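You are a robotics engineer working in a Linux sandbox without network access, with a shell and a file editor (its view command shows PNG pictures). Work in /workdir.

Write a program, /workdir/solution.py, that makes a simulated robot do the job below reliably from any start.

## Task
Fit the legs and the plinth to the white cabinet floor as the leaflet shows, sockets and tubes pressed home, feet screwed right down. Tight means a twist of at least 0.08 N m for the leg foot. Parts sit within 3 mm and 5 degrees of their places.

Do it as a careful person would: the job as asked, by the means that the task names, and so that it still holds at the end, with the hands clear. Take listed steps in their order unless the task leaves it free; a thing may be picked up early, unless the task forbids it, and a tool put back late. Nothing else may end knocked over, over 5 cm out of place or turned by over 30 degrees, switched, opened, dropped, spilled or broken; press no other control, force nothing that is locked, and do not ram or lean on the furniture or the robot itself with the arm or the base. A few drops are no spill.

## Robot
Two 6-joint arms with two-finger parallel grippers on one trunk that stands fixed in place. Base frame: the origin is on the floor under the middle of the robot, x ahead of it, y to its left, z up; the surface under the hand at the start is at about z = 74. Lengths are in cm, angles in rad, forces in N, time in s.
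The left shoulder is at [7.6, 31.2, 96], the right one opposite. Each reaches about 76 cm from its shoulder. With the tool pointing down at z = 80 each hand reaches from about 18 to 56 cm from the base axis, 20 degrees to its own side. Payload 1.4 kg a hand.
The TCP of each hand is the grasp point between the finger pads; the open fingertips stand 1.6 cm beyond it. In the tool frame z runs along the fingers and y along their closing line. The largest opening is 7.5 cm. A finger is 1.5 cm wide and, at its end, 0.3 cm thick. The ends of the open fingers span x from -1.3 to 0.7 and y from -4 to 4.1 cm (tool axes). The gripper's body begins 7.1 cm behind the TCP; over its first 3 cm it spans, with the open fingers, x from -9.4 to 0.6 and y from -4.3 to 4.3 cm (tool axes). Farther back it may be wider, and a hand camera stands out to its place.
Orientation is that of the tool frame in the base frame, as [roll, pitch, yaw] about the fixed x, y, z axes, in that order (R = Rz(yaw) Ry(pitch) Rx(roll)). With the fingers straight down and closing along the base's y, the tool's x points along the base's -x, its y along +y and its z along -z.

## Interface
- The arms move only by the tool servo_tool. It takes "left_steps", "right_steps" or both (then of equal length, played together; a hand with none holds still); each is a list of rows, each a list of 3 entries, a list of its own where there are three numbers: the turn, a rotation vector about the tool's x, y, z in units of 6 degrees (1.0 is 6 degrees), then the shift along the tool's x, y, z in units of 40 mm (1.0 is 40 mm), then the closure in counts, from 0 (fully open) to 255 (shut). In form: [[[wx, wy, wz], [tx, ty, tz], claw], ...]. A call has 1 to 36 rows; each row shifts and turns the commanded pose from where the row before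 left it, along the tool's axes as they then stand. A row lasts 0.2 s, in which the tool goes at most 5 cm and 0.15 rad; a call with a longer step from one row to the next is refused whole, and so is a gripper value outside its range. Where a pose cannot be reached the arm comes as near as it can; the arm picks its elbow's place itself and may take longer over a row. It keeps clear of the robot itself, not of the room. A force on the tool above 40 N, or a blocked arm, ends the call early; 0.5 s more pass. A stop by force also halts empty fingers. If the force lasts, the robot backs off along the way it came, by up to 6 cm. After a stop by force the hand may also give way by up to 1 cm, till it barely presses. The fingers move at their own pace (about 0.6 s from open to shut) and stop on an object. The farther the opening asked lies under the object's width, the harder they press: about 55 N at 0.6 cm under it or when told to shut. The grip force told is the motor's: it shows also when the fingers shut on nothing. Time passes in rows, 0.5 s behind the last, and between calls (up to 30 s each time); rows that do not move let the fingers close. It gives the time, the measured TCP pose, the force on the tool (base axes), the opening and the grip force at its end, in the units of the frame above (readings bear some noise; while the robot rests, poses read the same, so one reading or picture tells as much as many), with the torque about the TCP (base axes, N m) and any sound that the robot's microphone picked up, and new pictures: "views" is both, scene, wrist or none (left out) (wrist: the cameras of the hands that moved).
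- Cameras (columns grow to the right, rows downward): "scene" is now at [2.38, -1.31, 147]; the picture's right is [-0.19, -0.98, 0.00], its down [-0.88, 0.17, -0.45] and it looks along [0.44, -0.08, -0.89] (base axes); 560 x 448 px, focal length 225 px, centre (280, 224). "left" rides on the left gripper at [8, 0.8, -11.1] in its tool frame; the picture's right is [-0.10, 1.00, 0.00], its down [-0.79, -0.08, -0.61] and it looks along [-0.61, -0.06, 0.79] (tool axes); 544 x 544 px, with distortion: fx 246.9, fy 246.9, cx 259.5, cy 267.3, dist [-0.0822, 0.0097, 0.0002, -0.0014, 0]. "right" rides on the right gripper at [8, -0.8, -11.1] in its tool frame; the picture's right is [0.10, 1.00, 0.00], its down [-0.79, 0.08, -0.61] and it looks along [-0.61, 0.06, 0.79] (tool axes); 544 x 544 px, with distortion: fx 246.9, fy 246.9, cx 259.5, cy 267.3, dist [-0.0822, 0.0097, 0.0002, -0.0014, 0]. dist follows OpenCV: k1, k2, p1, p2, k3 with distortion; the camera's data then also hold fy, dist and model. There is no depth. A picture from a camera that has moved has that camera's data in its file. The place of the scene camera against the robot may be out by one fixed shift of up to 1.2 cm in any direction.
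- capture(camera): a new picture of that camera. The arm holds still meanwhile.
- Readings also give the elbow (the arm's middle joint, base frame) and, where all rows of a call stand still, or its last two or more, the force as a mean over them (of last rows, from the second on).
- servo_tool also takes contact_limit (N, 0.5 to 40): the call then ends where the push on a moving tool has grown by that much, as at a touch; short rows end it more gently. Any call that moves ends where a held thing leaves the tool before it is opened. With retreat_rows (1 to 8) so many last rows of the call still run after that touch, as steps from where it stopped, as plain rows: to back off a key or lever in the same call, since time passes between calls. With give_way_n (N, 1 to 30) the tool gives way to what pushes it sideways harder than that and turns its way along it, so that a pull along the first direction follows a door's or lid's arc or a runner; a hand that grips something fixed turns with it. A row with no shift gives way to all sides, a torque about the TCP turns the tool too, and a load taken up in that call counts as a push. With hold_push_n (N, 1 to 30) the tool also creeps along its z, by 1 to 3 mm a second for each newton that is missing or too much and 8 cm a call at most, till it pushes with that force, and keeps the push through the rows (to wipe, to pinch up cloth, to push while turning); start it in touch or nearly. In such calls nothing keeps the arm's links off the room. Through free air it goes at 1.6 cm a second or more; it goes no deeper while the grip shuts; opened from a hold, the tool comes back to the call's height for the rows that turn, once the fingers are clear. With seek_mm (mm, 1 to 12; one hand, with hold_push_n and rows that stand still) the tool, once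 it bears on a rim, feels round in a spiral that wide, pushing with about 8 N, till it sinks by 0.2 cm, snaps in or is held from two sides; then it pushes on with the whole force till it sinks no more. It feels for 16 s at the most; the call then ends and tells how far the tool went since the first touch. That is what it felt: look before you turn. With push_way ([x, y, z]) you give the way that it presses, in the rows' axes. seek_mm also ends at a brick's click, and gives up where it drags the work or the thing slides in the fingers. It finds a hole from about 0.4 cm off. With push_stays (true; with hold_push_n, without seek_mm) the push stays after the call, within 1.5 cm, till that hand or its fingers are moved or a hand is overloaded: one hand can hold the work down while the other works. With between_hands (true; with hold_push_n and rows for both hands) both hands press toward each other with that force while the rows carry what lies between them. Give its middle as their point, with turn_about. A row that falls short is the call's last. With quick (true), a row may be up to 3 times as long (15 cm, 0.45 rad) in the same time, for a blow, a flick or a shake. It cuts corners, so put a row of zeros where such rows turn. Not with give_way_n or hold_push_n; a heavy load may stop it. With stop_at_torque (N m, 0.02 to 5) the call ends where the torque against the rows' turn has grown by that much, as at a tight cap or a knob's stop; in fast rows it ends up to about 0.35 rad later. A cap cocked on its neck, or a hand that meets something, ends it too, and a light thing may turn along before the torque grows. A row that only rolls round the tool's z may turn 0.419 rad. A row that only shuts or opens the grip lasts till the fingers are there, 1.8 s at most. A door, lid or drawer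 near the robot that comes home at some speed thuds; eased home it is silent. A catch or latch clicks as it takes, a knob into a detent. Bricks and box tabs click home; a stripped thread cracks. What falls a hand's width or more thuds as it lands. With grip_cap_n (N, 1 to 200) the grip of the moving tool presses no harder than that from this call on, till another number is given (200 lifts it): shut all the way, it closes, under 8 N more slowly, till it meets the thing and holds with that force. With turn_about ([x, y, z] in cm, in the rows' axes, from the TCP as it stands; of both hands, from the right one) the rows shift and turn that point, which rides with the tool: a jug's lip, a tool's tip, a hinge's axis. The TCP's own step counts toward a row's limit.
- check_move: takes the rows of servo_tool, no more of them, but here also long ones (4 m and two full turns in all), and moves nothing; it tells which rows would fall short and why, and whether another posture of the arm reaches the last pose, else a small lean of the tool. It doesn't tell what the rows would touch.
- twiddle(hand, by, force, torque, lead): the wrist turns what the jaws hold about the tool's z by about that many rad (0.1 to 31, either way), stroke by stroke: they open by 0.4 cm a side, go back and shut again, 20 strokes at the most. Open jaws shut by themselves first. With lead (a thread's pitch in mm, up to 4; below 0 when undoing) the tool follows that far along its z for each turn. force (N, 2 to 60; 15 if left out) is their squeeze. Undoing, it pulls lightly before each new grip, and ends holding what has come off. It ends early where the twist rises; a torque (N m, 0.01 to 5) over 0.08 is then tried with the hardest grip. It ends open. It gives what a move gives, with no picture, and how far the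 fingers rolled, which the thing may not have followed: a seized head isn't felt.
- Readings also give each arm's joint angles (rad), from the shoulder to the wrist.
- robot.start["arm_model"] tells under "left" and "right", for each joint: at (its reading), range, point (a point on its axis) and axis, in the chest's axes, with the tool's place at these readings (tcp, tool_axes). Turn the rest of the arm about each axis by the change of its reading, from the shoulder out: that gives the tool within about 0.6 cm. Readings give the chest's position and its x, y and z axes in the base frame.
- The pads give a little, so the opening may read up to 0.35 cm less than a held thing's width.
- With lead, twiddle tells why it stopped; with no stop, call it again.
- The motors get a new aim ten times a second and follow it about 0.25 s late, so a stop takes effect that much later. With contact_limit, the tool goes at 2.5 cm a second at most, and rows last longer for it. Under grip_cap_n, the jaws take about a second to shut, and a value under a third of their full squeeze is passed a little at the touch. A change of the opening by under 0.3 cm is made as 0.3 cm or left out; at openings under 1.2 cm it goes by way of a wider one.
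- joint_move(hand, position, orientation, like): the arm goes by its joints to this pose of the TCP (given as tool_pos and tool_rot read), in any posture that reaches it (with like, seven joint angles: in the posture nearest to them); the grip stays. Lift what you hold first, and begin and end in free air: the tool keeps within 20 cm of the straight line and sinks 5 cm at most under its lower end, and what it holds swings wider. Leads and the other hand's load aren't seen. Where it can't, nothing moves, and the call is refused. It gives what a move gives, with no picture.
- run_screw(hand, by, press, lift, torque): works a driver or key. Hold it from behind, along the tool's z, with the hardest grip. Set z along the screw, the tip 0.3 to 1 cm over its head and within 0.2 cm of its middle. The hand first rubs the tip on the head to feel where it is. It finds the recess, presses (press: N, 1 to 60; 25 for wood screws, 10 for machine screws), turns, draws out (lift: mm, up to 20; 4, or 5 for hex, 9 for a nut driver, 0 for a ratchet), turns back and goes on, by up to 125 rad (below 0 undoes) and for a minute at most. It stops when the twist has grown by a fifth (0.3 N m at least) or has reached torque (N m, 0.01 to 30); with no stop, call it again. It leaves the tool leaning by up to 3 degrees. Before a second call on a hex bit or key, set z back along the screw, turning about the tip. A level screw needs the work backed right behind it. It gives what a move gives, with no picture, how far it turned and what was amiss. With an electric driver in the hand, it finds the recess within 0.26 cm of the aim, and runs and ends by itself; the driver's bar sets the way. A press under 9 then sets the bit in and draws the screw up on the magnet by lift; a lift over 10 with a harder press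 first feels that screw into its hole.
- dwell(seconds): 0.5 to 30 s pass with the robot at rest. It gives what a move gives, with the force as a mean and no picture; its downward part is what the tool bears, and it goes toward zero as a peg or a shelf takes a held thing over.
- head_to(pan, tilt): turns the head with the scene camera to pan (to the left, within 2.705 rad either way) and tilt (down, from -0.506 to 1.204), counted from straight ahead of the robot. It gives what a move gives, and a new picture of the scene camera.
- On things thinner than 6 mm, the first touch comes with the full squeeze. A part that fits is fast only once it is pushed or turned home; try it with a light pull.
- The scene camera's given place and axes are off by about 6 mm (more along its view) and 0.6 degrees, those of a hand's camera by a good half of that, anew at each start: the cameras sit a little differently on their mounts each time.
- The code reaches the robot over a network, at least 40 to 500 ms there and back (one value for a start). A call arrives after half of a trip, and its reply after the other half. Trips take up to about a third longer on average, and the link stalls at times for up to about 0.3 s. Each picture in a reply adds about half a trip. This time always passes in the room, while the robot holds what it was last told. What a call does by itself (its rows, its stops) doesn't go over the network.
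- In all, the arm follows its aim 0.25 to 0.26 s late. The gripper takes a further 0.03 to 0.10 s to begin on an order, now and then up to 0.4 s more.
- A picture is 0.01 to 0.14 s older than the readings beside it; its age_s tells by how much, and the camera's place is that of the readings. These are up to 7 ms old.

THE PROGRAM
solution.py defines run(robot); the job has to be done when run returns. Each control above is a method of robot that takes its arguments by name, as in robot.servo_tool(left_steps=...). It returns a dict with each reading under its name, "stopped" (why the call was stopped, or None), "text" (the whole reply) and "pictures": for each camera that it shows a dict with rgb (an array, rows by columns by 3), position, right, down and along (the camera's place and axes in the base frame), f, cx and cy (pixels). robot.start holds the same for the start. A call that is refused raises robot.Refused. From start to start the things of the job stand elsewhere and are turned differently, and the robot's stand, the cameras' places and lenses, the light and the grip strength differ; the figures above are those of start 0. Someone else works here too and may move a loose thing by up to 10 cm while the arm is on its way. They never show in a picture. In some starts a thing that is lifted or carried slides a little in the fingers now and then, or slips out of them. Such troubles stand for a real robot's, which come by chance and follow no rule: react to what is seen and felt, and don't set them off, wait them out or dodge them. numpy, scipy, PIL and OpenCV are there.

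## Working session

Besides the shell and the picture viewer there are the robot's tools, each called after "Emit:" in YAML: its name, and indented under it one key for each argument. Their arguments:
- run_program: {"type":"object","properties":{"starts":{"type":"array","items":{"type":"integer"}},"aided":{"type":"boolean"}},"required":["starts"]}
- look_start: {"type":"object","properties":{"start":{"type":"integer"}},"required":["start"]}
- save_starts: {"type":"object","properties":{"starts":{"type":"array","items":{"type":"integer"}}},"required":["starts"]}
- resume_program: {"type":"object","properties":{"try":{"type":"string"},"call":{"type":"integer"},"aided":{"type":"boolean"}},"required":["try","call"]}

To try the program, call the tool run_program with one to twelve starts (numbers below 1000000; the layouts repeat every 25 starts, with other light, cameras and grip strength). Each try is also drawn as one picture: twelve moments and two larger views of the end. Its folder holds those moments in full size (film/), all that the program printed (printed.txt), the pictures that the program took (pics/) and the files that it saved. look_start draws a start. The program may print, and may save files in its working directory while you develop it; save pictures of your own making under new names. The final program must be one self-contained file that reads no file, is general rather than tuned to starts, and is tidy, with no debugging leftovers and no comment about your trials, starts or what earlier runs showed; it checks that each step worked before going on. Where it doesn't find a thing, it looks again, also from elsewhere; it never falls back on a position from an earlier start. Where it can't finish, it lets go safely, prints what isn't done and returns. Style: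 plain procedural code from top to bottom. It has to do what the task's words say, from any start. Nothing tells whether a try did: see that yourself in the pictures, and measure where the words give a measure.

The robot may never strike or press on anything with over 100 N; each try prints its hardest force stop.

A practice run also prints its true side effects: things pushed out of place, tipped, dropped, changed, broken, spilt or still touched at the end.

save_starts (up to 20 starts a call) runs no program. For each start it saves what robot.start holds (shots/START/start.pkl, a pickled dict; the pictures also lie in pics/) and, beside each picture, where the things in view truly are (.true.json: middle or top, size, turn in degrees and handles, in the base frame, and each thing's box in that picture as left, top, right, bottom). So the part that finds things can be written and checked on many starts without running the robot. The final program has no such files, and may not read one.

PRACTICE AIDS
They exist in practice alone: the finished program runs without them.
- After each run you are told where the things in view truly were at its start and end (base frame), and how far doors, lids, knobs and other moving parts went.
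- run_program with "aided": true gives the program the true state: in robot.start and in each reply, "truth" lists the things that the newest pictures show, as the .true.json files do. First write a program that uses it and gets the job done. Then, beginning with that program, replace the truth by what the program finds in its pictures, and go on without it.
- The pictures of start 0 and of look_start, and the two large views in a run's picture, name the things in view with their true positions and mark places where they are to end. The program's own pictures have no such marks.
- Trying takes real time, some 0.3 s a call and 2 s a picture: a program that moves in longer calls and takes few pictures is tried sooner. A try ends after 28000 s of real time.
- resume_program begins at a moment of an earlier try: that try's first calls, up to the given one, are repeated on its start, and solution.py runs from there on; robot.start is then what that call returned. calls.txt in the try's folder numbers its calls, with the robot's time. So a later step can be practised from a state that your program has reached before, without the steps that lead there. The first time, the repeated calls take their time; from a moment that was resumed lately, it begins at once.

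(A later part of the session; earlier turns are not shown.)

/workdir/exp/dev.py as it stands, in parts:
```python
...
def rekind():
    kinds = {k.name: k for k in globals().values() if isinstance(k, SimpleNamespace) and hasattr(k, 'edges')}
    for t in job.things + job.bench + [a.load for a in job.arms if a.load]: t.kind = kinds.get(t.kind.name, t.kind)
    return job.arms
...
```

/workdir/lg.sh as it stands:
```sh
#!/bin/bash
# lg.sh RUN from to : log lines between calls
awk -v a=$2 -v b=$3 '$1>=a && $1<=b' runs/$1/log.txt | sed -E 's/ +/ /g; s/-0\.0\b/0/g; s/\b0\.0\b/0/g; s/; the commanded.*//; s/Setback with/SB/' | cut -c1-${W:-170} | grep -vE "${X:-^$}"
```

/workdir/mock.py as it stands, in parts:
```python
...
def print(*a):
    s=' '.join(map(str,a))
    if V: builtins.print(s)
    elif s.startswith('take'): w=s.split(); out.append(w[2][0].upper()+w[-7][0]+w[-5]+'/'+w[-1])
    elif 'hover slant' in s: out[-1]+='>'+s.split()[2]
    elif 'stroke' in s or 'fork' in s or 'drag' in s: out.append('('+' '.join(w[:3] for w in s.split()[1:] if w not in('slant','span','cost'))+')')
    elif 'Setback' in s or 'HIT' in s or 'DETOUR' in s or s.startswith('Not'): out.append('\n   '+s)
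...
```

```bash
cd /workdir && sed -i "s/and hasattr(k, 'edges')}/and hasattr(k, 'edges') and hasattr(k, 'name')}/" exp/dev.py && python3 cy.py 025_start2 026_start2 028_start{0,1,3,9,12,16,18,20} 2>&1 | cut -c1-330
```

```text
start2  (3: 3 17 3 26 3 29 3) (47: -2 25 -2 28 -2 30 0) (3: 0 16 0 23 0 26 1)
start2  (3: 3 18 3 27 3 31 4) (47: -2 26 -2 29 -2 30 0) (6: 3 14 3 21 3 23 2) (4: 5 15 5 21 5 23 5) (4: -10 8 -10 13 -10 15 -6)
start0  (1: -1 -0 -1 13 -1 18 -1) (1: -1 -11 -4 9 -4 18 -1) (3: 0 26 0 28 0 29 0)
start1  (1: 2 20 2 28 2 31 1) (1: -1 35 -1 42 -1 45 -2)
start3  (0: 0 24 0 27 0 29 0) (0: -3 24 -3 26 -3 27 0)
start9  (2: -2 18 -2 23 -2 25 1) (14: 4 15 4 22 4 25 0) (6: 0 18 0 23 0 25 -1)
start12  (11: 4 -0 4 5 4 8 1) (2: 7 7 7 14 7 17 1) (2: -2 12 -2 31 -2 39 1)
start16  (3: 3 9 3 12 3 14 3) (3: 0 23 0 34 0 39 1) (-5: -1 10 -1 14 -1 16 1)
start18  (-1: -5 25 -2 30 -2 32 -0) (-1: -2 23 -2 30 -2 33 0)
start20  (-2: 5 2 5 11 5 14 2) (-2: -1 33 2 45 2 50 0) (-1: -2 14 -2 21 -2 24 0)
[ 3.39 10.05  3.37  9.13  3.37  9.33  1.88]
```

```bash
cd /workdir && grep -n "claw" src/*.py | cut -c1-150; sed -n 1,218p src/k_job.py
```

```text
src/b_arm.py:132:        motor=None, command=0, way=np.zeros(6), effort=np.zeros(6), thrust=0, claw=0,
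src/c_motion.py:53:        steps = {arm.name + "_steps": [[w, t, arm.claw] for w, t, _ in rows[:36]] for arm, rows in runs.items()}
src/c_motion.py:173:    arm.claw = closure(opening)
src/h_plan.py:72:    opening = max(arm.opening, 7.5 * (1 - arm.claw / 255))
src/i_look.py:109:        option.arm.claw = 0
src/j_hand.py:15:    arm.claw = closure(plan.opening)
src/j_hand.py:76:    arm.claw = closure(3)
src/j_hand.py:79:        poses, arm.claw = shift(middle(thing) - before) @ plan.poses, closure(0)
src/k_job.py:178:    arm.claw = closure(6.5)
src/l_plinth.py:57:        arm.claw = closure(0)
src/l_plinth.py:192:        arm.claw = closure(arm.width + 1.5)
src/l_plinth.py:201:        arm.claw = closure(0)
src/l_plinth.py:218:        arm.claw = closure(arm.opening + 0.8)
# ---------------------------------------------------------------- the steps of the job

FIRM_PRESS = [6, 14, 20, 25, 29, 32]


def seats(kind, leg):
    return shift(LEGS[leg] + kind.home * Z) @ turn(Z, np.arange(kind.symmetry) * 2 * np.pi / kind.symmetry)


def feel_in(arm, goal, depth, force):
    """Set the load on its seat again and again, till a push sinks it by this depth."""
    kind, misses, strays = arm.load.kind, [], [np.zeros(3)]
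    rim = shift(kind.entry * Z) @ goal
    for attempt in range(1, 25):
        aim = best_aim(misses) - np.mean(strays[-3:], 0)
        land(arm, shift(aim) @ rim @ inv(arm.grip), 0.25)
        miss = step_to(rim, load_pose(arm))[:3] * [1, 1, 0]
        strays.append(np.clip(miss - aim, -0.6, 0.6))
        push(arm, [force / 2, force, force], spot(arm.grip), shift(miss - 1.5 * depth * Z) @ rim @ inv(arm.grip))
        print('    land', (best_aim(misses)[:2] * 10).round(1), (miss[:2] * 10).round(1), mmdeg(step_to(rim, load_pose(arm))), versus(kind, rim) * DEV.pics, job.heard)  #D
        misses.append(step_to(rim, load_pose(arm))[:3])
        if misses[-1][2] < -depth:
            return
        push(arm, [force / 3, 0], spot(arm.grip))
        if attempt % 4 == 0:
            follow(arm, upward_path(arm, 1.5), picture=True)
            look_in_hand(arm)
    raise Setback(f"the {kind.name} does not go onto its seat")


def press(arm, pose, point, forces):
    """Press a point of the tool down toward a pose, harder and harder, till a part snaps in."""
    force = forces[0] / 2
    for harder in forces:
        miss = step_to(pose, tool_pose(arm))
        if "snap" in job.heard or miss[2] < -0.6 or norm(miss[:2]) > 1.0:
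            break
        try:
            push(arm, [(force + harder) / 2, harder, harder], point, shift(miss[:3] * [1, 1, 0]) @ pose)
        except Setback:
            print('    stopped')  #D
            return
        print(f'    {harder}N', mmdeg(step_to(pose, tool_pose(arm))), job.heard, arm.reply[arm.name + '_force'][2], arm.opening)  #D
        force = harder
    push(arm, [force / 2, 1, 0], point)


def press_in_grip(arm, goal, forces):
    press(arm, goal @ inv(arm.grip), spot(arm.grip), forces)
    return "snap" in job.heard


def set_socket(arm, goal):
    feel_in(arm, goal, 0.2, 14)
    return press_in_grip(arm, goal, [21])


def set_tube(arm, goal):
    feel_in(arm, goal, 0.5, 4)
    return press_in_grip(arm, goal, [10, 16, 20, 24])


def set_clip(arm, goal):
    feel_in(arm, goal, 0.5, 3)
    follow(arm, straight_path(arm, shift(-0.2 * Z) @ goal @ inv(arm.grip), 10), press=2)
    press_in_grip(arm, goal, [7])
    return True


def set_foot(arm, goal):
    feel_in(arm, goal, 0.55, 3)
    push(arm, [1, 0], spot(arm.grip))
    return False


def inspect(thing, leg, views):
    """See that a part sits on its seat, and how deep; else it counts as lost."""
    kind = thing.kind
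    seat = max(seats(kind, leg), key=lambda seat: seat[:3, 0] @ thing.pose[:3, 0])
    fits = [fit(view, kind, shift(height * Z) @ seat, spread([0.07, 0.07, 0.3], [1.5, 1.5, 4]), [thing])
            for view in views for height in np.arange(0, kind.entry, 0.6)]
    pose, share = max(fits, key=lambda entry: entry[1], default=(seat, 0))
    print(f'  SET {kind.name} {leg} fast {thing.fast} v{DEV.n - 1} {share:.2f}', mmdeg(step_to(seat, pose)), versus(kind, seat))  #D
    if share < 0.45:
        job.things.remove(thing)
        return False
    thing.fast = thing.fast and pose[2, 3] < kind.home + (0.6 if "snap" in job.heard else 0.3)
    thing.pose = seat if thing.fast else pose
    thing.seat = leg if thing.fast or not upside_down(thing, views) else None
    return thing.seat == leg


def set_part(kind, leg, skill):
    """Bring a loose part onto its seat, let go of it and see that it sits there."""
    arm, goal = bring(kind, seats(kind, leg))
    thing, job.heard = arm.load, ""
    thing.fast = skill(arm, goal)
    let_go(arm, HOVER + 4 * (kind is CLIP))
    if not inspect(thing, leg, [hand_view(arm)]):
        raise Setback(f"the {kind.name} does not sit on its seat")
    return thing


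def press_home(thing):
    """Press a socket by its plate, or a tube or a clip by its rim, with both fingertips till it is home."""
    kind = thing.kind
    height, opening, forces = {SOCKET: (1.25, 4.7, FIRM_PRESS), TUBE: (TUBE.height, 2.55, FIRM_PRESS),
                               CLIP: (1.6, 3.5, [4, 7, 10])}[kind]
    around, slant = (a.ravel() * DEG for a in np.meshgrid(np.arange(0, 360, 10), np.arange(-50, 51, 5)))
    tips = np.c_[np.clip(-5 * slant, -0.6, 0.5), 0 * slant, 0 * slant + 1.55]
    poses = shift(spot(thing.pose, height * Z)) @ turn(Z, around) @ turn(Y, slant) @ DOWN @ shift(-tips)
    drawbacks = 4 * slant ** 2 + 20 * (kind is CLIP) * np.sin(around) ** 4
    costs = np.array([with_crowding(strain(arm, poses, HOVER) + drawbacks + parked(arm), arm, poses, opening,
                                    all_but(thing)) for arm in job.arms])
    if np.isinf(costs.min()):
        raise Setback("the fingertips don't reach")
    a, best = np.unravel_index(costs.argmin(), costs.shape)
    arm, rise, job.heard = job.arms[a], HOVER + 4 * (kind is CLIP), ""
    travel(arm, shift(rise * Z) @ poses[best], rest=0)
    set_fingers(arm, opening, picture=kind is TUBE)
    if kind is TUBE and upside_down(thing, [hand_view(arm)]):
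        thing.seat = None
        raise Setback("the leg tube is upside down")
    print(f'  tips slant {slant[best] / DEG:.0f} mouth {thing.mouth:.1f}')  #D
    aim = poses[best]
    for _ in range(5):
        land(arm, shift(0.3 * Z) @ aim)
        aside = spot(inv(poses[best]) @ tool_pose(arm))[1]
        if abs(aside) < 0.12:
            break
        aim = aim @ shift(-0.6 * aside * Y)
    press(arm, shift((kind.home - thing.pose[2, 3]) * Z) @ poses[best], tips[best], forces)
    follow(arm, upward_path(arm, rise), picture=True)
    thing.presses += 1
    thing.fast = "snap" in job.heard or kind is CLIP or thing.presses > 2
    if inspect(thing, thing.seat, [hand_view(arm)]) and thing.pose[2, 3] > kind.home + kind.entry - 0.2:
        thing.seat = None
    if not thing.fast or thing not in job.things:
        raise Setback(f"the {kind.name} has not gone home")


def plan_stroke(foot):
    """The arm, its grasp and the angles of the longest easy stroke that turns a foot clockwise."""
    angles = np.arange(36) * -10 * DEG
    best = Record(merit=0)
    for arm, slant in product(job.arms, np.arange(-40, 51, 5) * DEG):
        grasp = shift(2.8 * Z) @ turn(Y, -slant) @ DOWN @ shift([0.3, 0, -0.4])
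        poses = shift(spot(foot.pose)) @ turn(Z, angles) @ grasp
        costs = strain(arm, shift((FOOT.home - foot.pose[2, 3]) * Z) @ poses, 4.0)
        costs = with_crowding(costs, arm, poses, 7.0, all_but(foot))
        for first, count in product(range(36), range(4, 21)):
            span = np.take(costs, range(first, first + count), mode="wrap")
            merit = (count - 1) / (count + 6) / (1 + 0.1 * span.max() + 0.1 * span.mean() + 0.05 * parked(arm))
            if merit > best.merit:
                best = Record(merit=merit, arm=arm, grasp=grasp, angles=angles[first] + angles[[0, count - 1]])
    if not best.merit:
        raise Setback("no hand can turn the foot")
    return best.arm, best.grasp, best.angles


def stroke_path(arm, place, grasp, first, last, lead=0.0):
    """Postures that take a grasp round a foot from one angle to another, rising by lead in each turn."""
    speeds = np.minimum(*[np.arange(1, abs(first - last) / 0.13 + 4)[::way] for way in (1, -1)]).clip(0, 3)
    turned = (last - first) * np.r_[0, np.cumsum(speeds) / speeds.sum()]
    path = posture(arm, shift(np.outer(turned / (2 * np.pi) * lead, Z)) @ place @ turn(Z, first + turned) @ grasp, -0.1)
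    if np.isnan(path).any():
        raise Setback("a pose is out of reach")
    return path


def screw_down(foot):
    """Turn a foot stroke by stroke, till it is right down and has withstood two more strokes.

    The fingers squeeze lightly: they slip at about 0.3 N m, well before they could lever the leg out.
    """
    arm, grasp, (first, last) = plan_stroke(foot)
    print(f'  stroke {arm.name} slant {lean(grasp @ DOWN) / DEG:.0f} span {(first - last) / DEG:.0f}')  #D
    arm.claw = closure(6.5)
    place = shift(LEGS[foot.seat] + foot.pose[2, 3] * Z)
    start, withstood, free_twists = min(first, last + angle_left(foot)), 0, []
    travel(arm, shift(2.7 * Z) @ place @ turn(Z, start) @ grasp)
    land(arm, place @ turn(Z, start) @ grasp, height=2.5)
    job.squeeze = 10
    for _ in range(int(8 * 2 * np.pi / (first - last))):
        set_fingers(arm, 0, 4)
        a = step_to(place @ turn(Z, start) @ grasp, tool_pose(arm)), arm.opening, arm.reply[arm.name + '_grip_force']  #D
        try:
            follow(arm, stroke_path(arm, place, grasp, start, last, PITCH), rest=1, press=3)
            twist = arm.reply[arm.name + "_moment"][2]
        except Setback:
            twist = np.inf
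        b = step_to(place @ turn(Z, last) @ grasp, tool_pose(arm)), arm.opening, twist, round((start - last) / DEG)  #D
        set_fingers(arm, 6.5, 2)
        take_up_command(arm)
        start = min(first, last + angle_left(foot, start - last))
        follow(arm, stroke_path(arm, place, grasp, last, start), picture=True)
        pose, share = fit(hand_view(arm), FOOT, place, spread([0.05, 0.05, 0.3], [1, 1, 0]), [foot])
        print(f'    v{DEV.n - 1} shut', mmdeg(a[0])[:-15], *a[1:], 'end', mmdeg(b[0]), *b[1:], f'z {pose[2, 3]:.2f} {share:.2f}', versus(FOOT, pose))  #D
        if share < 0.35:
            job.things.remove(foot)
            raise Setback("the leg foot is not in its tube")
        foot.pose = place = shift(LEGS[foot.seat] + pose[2, 3] * Z)
        if pose[2, 3] > FOOT.home + 0.18:
            free_twists.append(twist)
        elif twist > np.median(free_twists[-5:] or 0.1) + 0.1:
            withstood += 1
        if withstood == 2:
            job.squeeze, foot.fast = 200, True
            follow(arm, upward_path(arm, HOVER), rest=0)
            return
    raise Setback("the leg foot does not get tight")


def angle_left(foot, turned=0.0):
    """How far a foot has yet to be turned, with a good bit to spare."""
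    return max((foot.pose[2, 3] - FOOT.home) / PITCH * 2 * np.pi - turned, 0) + 50 * DEG
```

```bash
cd /workdir && W=150 ./lg.sh 028_start3 199 275 | grep -v "N \[" ; W=150 ./lg.sh 028_start3 199 206 | grep "N \["; W=150 ./lg.sh 028_start16 305 336 | cut -c1-140; cat > tw.py <<'EOF'
import re,sys,glob,numpy as np
for f in sorted(glob.glob(f'runs/{sys.argv[1]}*/log.txt')):
    for blk in open(f).read().split('  stroke ')[1:]:
        L=re.findall(r'end \[.*\] [\d.]+ (-?[\d.]+|inf) \d+ z ([\d.]+) [\d.]+ ?(?:<.* y(-?\d+) )?',blk)
        free=[float(t) for t,z,y in L if float(z)>8.58]
        print(f.split('/')[1][9:],blk[:24].replace('slant ','').replace('span ','').split('\n')[0],len(L),'free %.2f'%np.median(free or [0]),' '.join(f'{t}({y})' for t,z,y in L if float(z)<=8.58))
EOF
python3 tw.py 028 | cut -c1-170
```

```text
 200 549 land [0. 0.] [0.4 1. ] [0.2 -0.1 -9.5 | -0.4 0 0.2] 
 206 557 SET leg tube 2 fast True v47 0.45 [0 0 2.2 | 0.2 0.3 0] <0 0 0 y-96 t0/0>
 206 557 SB leg tube 3: the leg tube does not sit on its seat
 214 585 SET leg tube 2 fast False v49 0.88 [0.2 -0.2 0 | -0.1 0 -0.1] <0 0 0 y-96 t0/0>
 219 602 tips slant 0 mouth 3.4
 229 618 SET leg tube 2 fast False v51 0.83 [0.1 0.1 -1.2 | -0.4 0 0] <0 0 0 y-96 t0/0>
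 229 618 SB leg tube 3: the leg tube has not gone home
 234 628 tips slant 0 mouth 3.4
 244 643 SET leg tube 2 fast False v53 0.81 [0.1 0 -1.0 | -0.3 0.2 0.2] <0 0 0 y-96 t0/0>
 244 643 SB leg tube 3: the leg tube has not gone home
 249 652 tips slant 0 mouth 3.4
 259 667 SET leg tube 2 fast True v55 0.72 [0.1 0 -0.8 | 0.1 0.1 0] <0 0 0 y-96 t0/0>
 259 667 take leg tube [18. 24. 2.] left slant 45 moves 1 cost 16
 262 679 close v56 0.81 cover 0.80 cal 0 0.00 0 [0.2 1.8 -0.1 | 0 0 1.0] <-0.3 1.3 -0.1 y45 t90/90>
 265 686 shut 3.13 [0.5 1.6 1.0 | 0 0 0.2]
 269 698 in hand v57 cal 0 0.88 3 still 0.89 [0.2 -0.3 -1.9 | 0 0 0] <-0.4 -0.5 0.2 y-166 t0/0> slid 0.92 [0.4 -0.1 -2.3 | 0.1 0 0.1] <-0.3 -0.4 -0.2 
 269 698 hover slant 45 v57 q [-1.2 0.7 0.18 0.54 0.77 1.66]
 272 704 land [0. 0.] [0.3 0.3] [-1.0 -1.6 -12.4 | -0.6 0.6 -0.1] 
 275 707 STOP 3 left hand out of reach, : row 2 (row 2: the arm would meet the robot's body; short by 0.4 cm and 0.017 rad)
 201 550 10N [0.6 0.3 1.7 | -0.1 -0.1 0] 14.2 3.06
 202 551 16N [0.9 0.4 1.7 | -0.1 -0.1 -0.1] 18.6 3.06
 203 552 20N [1.0 -0.1 1.0 | -0.1 -0.1 0] snap 21.5 3.06
 307 772 in hand v50 cal 0 0.83 3 still 0.76 [0.1 0.2 -0.3 | 0 0 0] <1.6 -0.6 -0.7 y-90 t0/0> slid 0.77 [0 0.1 -0.6 | -0.1 0.1 0] <1.6 -0.7 
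 307 772 hover slant 35 v50 q [-0.22 0.57 0.17 0.84 0.66 1.62]
 310 778 land [0. 0.] [0.3 0.2] [0.9 -0.5 -14.0 | 0 0.4 0] 
 311 780 10N [1.4 -0.6 2.3 | -0.2 0 0] 12.8 3.03
 312 781 16N [1.8 0 2.7 | 0.2 -0.1 0] 18.7 3.03
 313 782 20N [1.8 -0.6 2.0 | 0.1 -0.1 0.1] snap 21.7 3.03
 316 788 SET leg tube 2 fast True v51 0.40 [0.1 0 1.4 | 0 0.5 0] <0 -1.0 0 y-91 t0/0>
 316 788 SB leg tube 3: the leg tube does not sit on its seat
 322 802 SET leg tube 2 fast False v53 0.84 [0 -0.1 -0.8 | -0.2 0.6 0] <0 -1.0 0 y-91 t0/0>
 325 810 tips slant 0 mouth 3.4
 328 816 6N [-0.2 -0.8 1.0 | -0.1 0 0.2] 8.8 2.52
 329 818 14N [-0.2 -1.0 2.0 | -0.1 0 0.2] 15.1 2.52
 330 819 20N [-0.2 -1.2 2.3 | -0.2 0 0.2] 22.8 2.52
 331 820 25N [-2.1 -2.3 -0.6 | -0.2 0.5 0.1] 25.2 2.52
 332 821 29N [-2.3 -3.0 -0.1 | -0.2 0.2 0.1] 28.3 2.52
 333 823 32N [-2.8 -3.3 -1.4 | -0.3 0.2 0] 30.4 2.52
 335 827 SET leg tube 2 fast False v55 0.74 [0.1 0.6 -2.4 | -0.6 0 0.5] <1.0 -1.0 0 y-91 t0/0>
 335 827 SB leg tube 3: the leg tube has not gone home
0 right 25 150 13 free 0.09 0.08(-54) 0.18(-144) 0.13(-144) 0.16(-144) 0.19(-144)
0 right 40 100 16 free 0.11 0.11(-145) 0.08(115) 0.44(75) 0.43(75)
0 right 0 190 9 free 0.07 0.08(-107) 0.41(139) 0.41(139)
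0 right 5 190 9 free 0.08 0.08(145) 0.33(37) 0.37(37)
1 right 10 190 9 free 0.13 0.14(139) 0.31(29) 0.28(29)
1 left 10 190 15 free 0.10 0.09(-177) 0.17(73) 0.2(73) 0.15(73) 0.17(73) 0.13(73) 0.14(73) 0.18(73) 0.18(73)
1 left 25 170 2 free 0.00 0.38(73) 0.36(73)
1 right 0 190 10 free 0.11 0.11(16) 0.28(-95) 0.19(-95) 0.24(-95)
1 left 0 190 9 free 0.08 0.04(-55) 0.2(-165) 0.28(-165)
12 right 5 190 9 free 0.11 0.12(-91) 0.32(157) 0.38(157)
12 right 5 190 9 free 0.12 0.09(-64) 0.26(-174) 0.35(-174)
12 right 0 190 9 free 0.09 0.06(-147) 0.2(102) 0.27(102)
12 right 0 190 9 free 0.10 0.11(7) 0.47(-105) 0.5(-105)
16 right 40 110 15 free 0.11 0.08(-134) 0.14(117) 0.33(100) 0.29(100)
16 right 45 70 41 free 0.12 0.16(96) 0.14(26) 0.12(-44) 0.11(-88) 0.18(-88) 0.17(-88) 0.21(-88) 0.18(-88) 0.12(-88) 0.18(-88) 0.19(-88) 0.18(-88) 0.2(-88) 0.22(-88) 0.21(
16 left 50 50 5 free 0.00 0.2(-88) 0.17(-88) 0.17(-88) 0.22(-88) 0.22(-88)
16 right 5 190 9 free 0.08 0.12(-157) 0.32(91) 0.37(91)
16 right 25 140 12 free 0.06 0.11(106) 0.06(-34) 0.47(-75) 0.44(-75)
18 right 35 130 21 free 0.11 0.13(26) 0.23(-103) 0.15(-117) 0.17(-117) 0.18(-117) 0.18(-117) 0.15(-117) 0.17(-117) 0.14(-117) 0.14(-117) 0.15(-117) 0.2(-117)
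18 left 35 120 13 free 0.10 0.07(176) 0.39(58) 0.23(58)
18 right 0 190 15 free 0.12 0.07(15) 0.16(-97) 0.26(-97) 0.22(-97) 0.17(-97) 0.15(-97) 0.06(-97) 0.15(-97) 0.25(-97)
18 left 0 190 9 free 0.12 0.09(114) 0.41(3) 0.32(3)
20 right 30 140 12 free 0.07 0.12(157) 0.06(17) 0.26(-23) 0.27(-23)
20 left 40 100 16 free 0.11 0.08(92) 0.06(-8) 0.38(-50) 0.46(-50)
20 right 0 190 9 free 0.10 0.39(99) 0.41(99)
20 left 5 190 13 free 0.08 0.08(-31) 0.23(-146) 0.11(-146) 0.16(-146) 0.14(-146) 0.11(-146) 0.2(-146)
3 right 5 190 9 free 0.09 0.07(26) 0.32(-85) 0.35(-85)
3 right 30 120 13 free 0.10 0.07(76) 0.6(-40) 0.48(-40)
3 right 0 190 9 free 0.08 0.1(-86) 0.39(163) 0.32(163)
3 left 5 190 9 free 0.11 0.09(-55) 0.39(-165) 0.29(-165)
9 right 0 190 9 free 0.10 0.1(-127) 0.39(120) 0.43(120)
9 right 10 190 9 free 0.10 0.06(129) 0.31(19) 0.45(19)
9 right 0 190 9 free 0.08 0.02(30) 0.37(-81) 0.33(-81)
9 right 0 190 9 free 0.07 0.09(21) 0.37(-90) 0.49(-90)
```

```bash
cd /workdir && wc -l src/*.py && cat src/l_plinth.py
```

```text
    88 src/a_head.py
   139 src/b_arm.py
   176 src/c_motion.py
   192 src/d_parts.py
   206 src/e_camera.py
   104 src/f_fit.py
   295 src/g_find.py
   290 src/h_plan.py
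   204 src/i_look.py
   133 src/j_hand.py
   218 src/k_job.py
   235 src/l_plinth.py
   113 src/z_run.py
  2393 total
# ---------------------------------------------------------------- the plinth
# One hand can't hold the plinth upright as far out as its place. So it is first stood between
# the legs; there each hand pinches one end, askew.

PLINTH_SEAT = shift([8.55, 0, PLINTH.home])
PLINTH_STANDS = shift([[x, 0, FLOOR_TOP] for x in (-3, -2, -1)])
SLOTS = np.array([[0, 10.5, 4], [0, -10.5, 4]])
ENDS = np.array([[0, 15, 4], [0, -15, 4]])
LEG_HEIGHT = FOOT.home + FOOT.height - FLOOR_TOP


def clip_yaw(clip):
    """Look from both sides how far a clip is turned on its tube."""
    poses, views = seats(CLIP, clip.seat) @ turn(Z, np.arange(0, 360, 3) * DEG), []
    for _ in range(3):
        sides = np.array([-Y, Y]) @ clip.pose[:3, :3].T
        look_at(spot(clip.pose, [3.2, 0, 2.5]) + 1.6 * sides, unit(sides + 1.3 * Z), 14, views, 2)
        signs = [part_signs(view, [clip]) for view in views]
        edges = [(edge_maps(view, *cells(view, middle(clip))[::-1].astype(int)), view.unexplained) for view in views]
        best = best_match(views, signs, CLIP, poses, CELL, edges)
        print(f'  clip {clip.seat} v{DEV.n - 1} {len(views)} yaw {np.arctan2(best.pose[1, 0], best.pose[0, 0]) / DEG:.0f} merit {best.merit:.1f}', versus(CLIP, best.pose))  #D
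        if best.merit > 10:
            break
    clip.pose = max(poses, key=lambda pose: pose[:3, 0] @ best.pose[:3, 0])
    return np.arctan2(clip.pose[1, 0], clip.pose[0, 0])


def plan_nudge(clip, yaw):
    """The arm, and the poses of its shut fingers, that push a clip's tab round toward the plinth's side."""
    side, tube = np.sign(yaw), shift(LEGS[clip.seat])
    goal = make_thing(CLIP, clip.pose @ turn(Z, -side * min(abs(yaw), 50 * DEG)))
    tips = spot(tube @ turn(Z, yaw + side * np.linspace(55 * DEG, 15 * DEG - min(abs(yaw), 50 * DEG), 40)), [3.2, 0, 6.4])
    heading, slant, roll = (a.ravel() * DEG for a in np.meshgrid(range(-120, 121, 10), range(0, 76, 5), range(0, 360, 15)))
    hands = turn(Z, heading) @ turn(Y, -slant) @ turn(Z, roll) @ DOWN @ shift([0.1, 0, -1.45])
    best = Record(cost=np.inf)
    for arm in job.arms:
        costs = sum(joint_strain(arm, shift(tip) @ hands) for tip in (tips[0] + HOVER * Z, tips[0], tips[-1]))
        costs = with_crowding(costs + slant ** 2 + parked(arm), arm, shift(tips[0]) @ hands, 0, job.things + job.bench)
        for tip in tips[[15, 30]]:
            costs = with_crowding(costs, arm, shift(tip) @ hands, 0, all_but(clip))
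        if costs.min() < best.cost:
            best = Record(cost=costs.min(), arm=arm, poses=shift(tips) @ hands[costs.argmin()])
    if np.isinf(best.cost):
        raise Setback("the fingertips don't reach the clip's tab")
    gaps = arm_gaps(best.arm, posture(best.arm, best.poses, -0.1), 0, [goal])[0]
    print(f'  nudge {best.arm.name} cost {best.cost:.1f} z', best.poses[0][:3, 2], 'y', best.poses[0][:3, 1], np.argmax(gaps <= max(gaps.min(), 0)))  #D
    return best.arm, best.poses[:1 + np.argmax(gaps <= max(gaps.min(), 0))]


def square_clip(clip):
    """A clip is free to turn on its tube; see that its tab faces the plinth's place."""
    for _ in range(8):
        yaw = clip_yaw(clip)
        if abs(yaw) < 10 * DEG:
            return
        arm, poses = plan_nudge(clip, yaw)
        arm.claw = closure(0)
        travel(arm, shift(HOVER * Z) @ poses[0], rest=0)
        land(arm, poses[0], height=HOVER)
        follow(arm, posture(arm, poses[::-2][::-1], -0.1))
        follow(arm, posture(arm, poses[:-13:-4], -0.1), rest=0)
        follow(arm, upward_path(arm, HOVER), rest=0)
    raise Setback("a plinth clip does not face the plinth's side")


def plan_pinch(arm, plinth):
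    """Choose how a hand takes its end of the plinth: as squarely as its reach allows."""
    heading, slant = (a.ravel() * DEG for a in np.meshgrid(np.arange(0, 46, 2.5), np.arange(40, 76, 5)))
    depth = (PLINTH.high[0] * np.sin(heading) + 1.1) / np.cos(heading)
    widths = PLINTH.high[0] * np.cos(heading) + depth * np.sin(heading)
    grasps = (shift(np.outer(arm.side * (15 - depth), Y) + 6.5 * Z) @ turn(Z, arm.side * (heading - 90 * DEG))
              @ shift(np.outer(arm.side * widths / 2, Y)) @ turn(Y, -slant) @ DOWN @ shift([0.85, 0, -1.6]))
    places = np.array([plinth.pose, shift(X) @ PLINTH_SEAT, PLINTH_SEAT])
    costs = strain(arm, places[:, None] @ grasps, LEG_HEIGHT + 1.5).mean(0) + (heading / (20 * DEG)) ** 2
    for place in places[::2]:
        costs = with_crowding(costs, arm, place @ grasps, widths + 0.8, all_but(plinth))
    if np.isinf(costs.min()):
        raise Setback(f"the {arm.name} hand can't reach the end of the plinth")
    print(f'  fork {arm.name} {heading[costs.argmin()] / DEG:.0f} {slant[costs.argmin()] / DEG:.0f} cost {costs.min():.1f}')  #D
    arm.grip, arm.width = inv(grasps[costs.argmin()]), widths[costs.argmin()]


def joined(poses):
    """The plinth's pose from two, each of which is right at one end."""
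    left, right = map(spot, poses, ENDS)
    along = unit(left - right)
    front = unit(np.cross(along, sum(poses)[:3, 2]))
    return frame(front, along, np.cross(front, along), (left + right) / 2) @ shift(-ENDS.mean(0))


def end_signs(view, pose, shifts):
    """How well the plinth's near end fits the picture and the cabinet floor, for each of these shifts.

    Its lower and upper edge are the first that are met from its middle outward, but the lower
    one does not show against the side of the cabinet floor, which is of the same board.
    """
    end, eye, signs = 15 * view.arm.side, spot(inv(pose), spot(view.pose)), []
    for height, outward in [(0, -1), (PLINTH.height, 1)]:
        ladder = np.arange(-2.6, 3, 0.04)
        rungs = plane_grid(height + outward * ladder, np.linspace(0.4, 1.2, 9), end)[..., [1, 2, 0]]
        colours = np.log(sample(view.smooth, project(view, apply(pose, rungs))).mean(1) + 15)
        colours += colours - colours.mean(1, keepdims=True)
        steps = norm(colours[4:] - colours[:-4], axis=1)
        first = steps / (steps + 0.05 + np.maximum.accumulate(np.r_[np.full(7, 0.1), steps[:-7]]))
        corners = shifts @ pose[:3, :3] + [0.8, end, height]
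        seen_at = eye[2] + (corners[..., 2] - eye[2]) * (end - eye[1]) / (corners[..., 1] - eye[1])
        signs.append(np.interp(outward * (seen_at - height), ladder[2:-2], first))
    lower = spot(pose, [0.8, end, 0]) + shifts
    gap = lower[..., 2] - FLOOR_TOP
    merged = (abs(MAP[0, 0, 1] + CELL * cells(view, lower)[..., 0]) > FLOOR_HALF[1] - 0.15) & (gap < 0.15)
    return np.maximum(signs[0], 0.45 * merged) + signs[1] + np.interp(gap, [-0.4, -0.05, 0.05, 0.2], [-1, 0.15, 0.15, 0])


def place_plinth(plinth, views):
    """The plinth's pose by a view of each end, and the least share of its edges that were found."""
    shifts = plane_grid(np.arange(-1.5, 1.51, 0.05), np.arange(-2, 2.01, 0.04), 0)[..., [2, 0, 1]]
    poses = [fit(view, PLINTH, plinth.pose, spread([0.3, 0.3, 0.3], [0, 2, 0]), [plinth])[0] for view in views]
    for _ in range(2):
        poses = [shift((spot(plinth.pose, end) - spot(pose, end)) * [0, 1, 1]) @ pose for pose, end in zip(poses, ENDS)]
        signs = [end_signs(view, pose, shifts) - abs(shifts) @ [0, 0.15, 0.15] for view, pose in zip(views, poses)]
        along = sum(sign.max(1) for sign in signs).argmax()
        pose = joined([shift(shifts[along, sign[along].argmax()]) @ pose for pose, sign in zip(poses, signs)])
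        poses, shares = zip(*(fit(view, PLINTH, pose, spread([0.25, 0.1, 0.05], [0, 2, 0.5]), [plinth]) for view in views))
    return joined(poses), min(shares)


def see_plinth(plinth):
    """Set the plinth's pose by what each hand's camera shows of its own end."""
    pose, share = place_plinth(plinth, [hand_view(arm) for arm in job.arms])
    print(f'    see v{DEV.n - 1} {share:.2f}', mmdeg(step_to(plinth.pose, pose)), 'seat', mmdeg(step_to(PLINTH_SEAT, pose)), versus(PLINTH, pose))  #D
    if share < 0.35:
        job.things.remove(plinth)
        raise Setback("the plinth is not where it should be")
    plinth.pose = pose


def regrip(plinth):
    """See how the plinth sits in both hands."""
    see_plinth(plinth)
    for arm in job.arms:
        arm.grip = inv(tool_pose(arm)) @ plinth.pose


def bear(plinth, pose, rows, **options):
    """Carry the plinth in both hands straight to a pose."""
    poses = nudged(plinth.pose, np.outer(eased(rows), step_to(plinth.pose, pose)))
    paths = {arm: posture(arm, poses @ inv(arm.grip), -0.1) for arm in job.arms}
    if any(np.isnan(path).any() for path in paths.values()):
        raise Setback("a pose is out of reach")
    follow_together(paths, **options)
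    if min(arm.opening for arm in job.arms) < 1:
        job.things.remove(plinth)
        raise Setback("the plinth slipped from the hands")
    plinth.pose = joined([load_pose(arm) for arm in job.arms])
    plinth_note(plinth, pose)  #D
    if options.get("picture"):
        regrip(plinth)


def off_seat(plinth):
    return apply(plinth.pose, SLOTS) - apply(PLINTH_SEAT, SLOTS)


def hook_on(plinth):
    """Draw the plinth's back against the tabs and let its slots down on them; tells whether they went on."""
    for aside, pull in [(0, 0.4), (0, 0.7), (0.25, 0.55), (-0.25, 0.55), (0, 1.0)]:
        entry = shift([0, aside, PLINTH.entry]) @ PLINTH_SEAT @ turn(Y, -2 * DEG)
        bear(plinth, shift([1.2, 0, 2.4]) @ entry, 12, picture=True)
        bear(plinth, shift([0.7, 0, 1.2]) @ entry, 4)
        bear(plinth, shift([-pull, 0, 1.0]) @ entry, 5, rest=1)
        bear(plinth, shift([-pull, 0, -1.3]) @ entry, 8, rest=1, picture=True)
        if np.all(off_seat(plinth)[:, ::2] < [0.4, PLINTH.entry - 0.5]):
            return True
        bear(plinth, shift(1.2 * Z) @ entry, 6, rest=1)
    return False


def let_down(plinth):
    """Lower the hooked plinth onto the cabinet floor, midway in the play of its slots."""
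    aside = 0
    for _ in range(4):
        bear(plinth, shift([0, aside, 0.8]) @ PLINTH_SEAT, 4, rest=1)
        bear(plinth, shift([0, aside, -0.6]) @ PLINTH_SEAT, 6, rest=1, picture=True)
        if abs(plinth.pose[1, 3]) < 0.12 and off_seat(plinth)[:, 2].max() < 0.2:
            break
        aside -= 0.8 * plinth.pose[1, 3]


def hang_plinth(plinth):
    for arm in sorted(job.arms, key=parked):
        plan_pinch(arm, plinth)
        arm.claw = closure(arm.width + 1.5)
        take_up_command(arm)
        follow(arm, route(arm, posture(arm, shift(1.3 * HOVER * Z) @ plinth.pose @ inv(arm.grip), 0)))
    see_plinth(plinth)
    stand = plinth.pose
    for arm in job.arms:
        land(arm, stand @ inv(arm.grip), height=HOVER)
    job.squeeze = 20
    for arm in job.arms:
        arm.claw = closure(0)
    play({arm: [arm.command] * 5 for arm in job.arms}, picture=True)
    regrip(plinth)
    for arm in job.arms:
        arm.thrust = PLINTH.weight / 2 * Z - 4 * arm.side * Y
    way = [shift((LEG_HEIGHT + 1.5) * Z) @ pose for pose in (stand, shift(1.2 * X) @ PLINTH_SEAT)]
    for pose in way:
        bear(plinth, pose, 16, picture=True)
    hooked = hook_on(plinth)
    if hooked:
        let_down(plinth)
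    for pose in [] if hooked else way[::-1] + [shift(-0.3 * Z) @ stand]:
        bear(plinth, pose, 16, picture=True)
    for arm in job.arms:
        arm.thrust = 0
    play({arm: [arm.motor] * 2 for arm in job.arms})
    for arm in job.arms:
        arm.claw = closure(arm.opening + 0.8)
    play({arm: [arm.command] * 3 for arm in job.arms})
    job.squeeze = 200
    follow_together({arm: upward_path(arm, 1.3 * HOVER) for arm in job.arms}, picture=True)
    see_plinth(plinth)
    if np.any(abs(off_seat(plinth)) > [0.35, 0.25, 0.3]):
        raise Setback("the plinth does not hang in its place")
    plinth.seat, plinth.fast = 0, True


def fit_plinth():
    if not any(abs(middle(plinth)[:2]).max() < 12 for plinth in loose(PLINTH)):
        put_down(*bring(PLINTH, PLINTH_STANDS))
    for leg in range(CLIP.count):
        square_clip(seated(CLIP, leg))
    hang_plinth(loose(PLINTH)[0])
```

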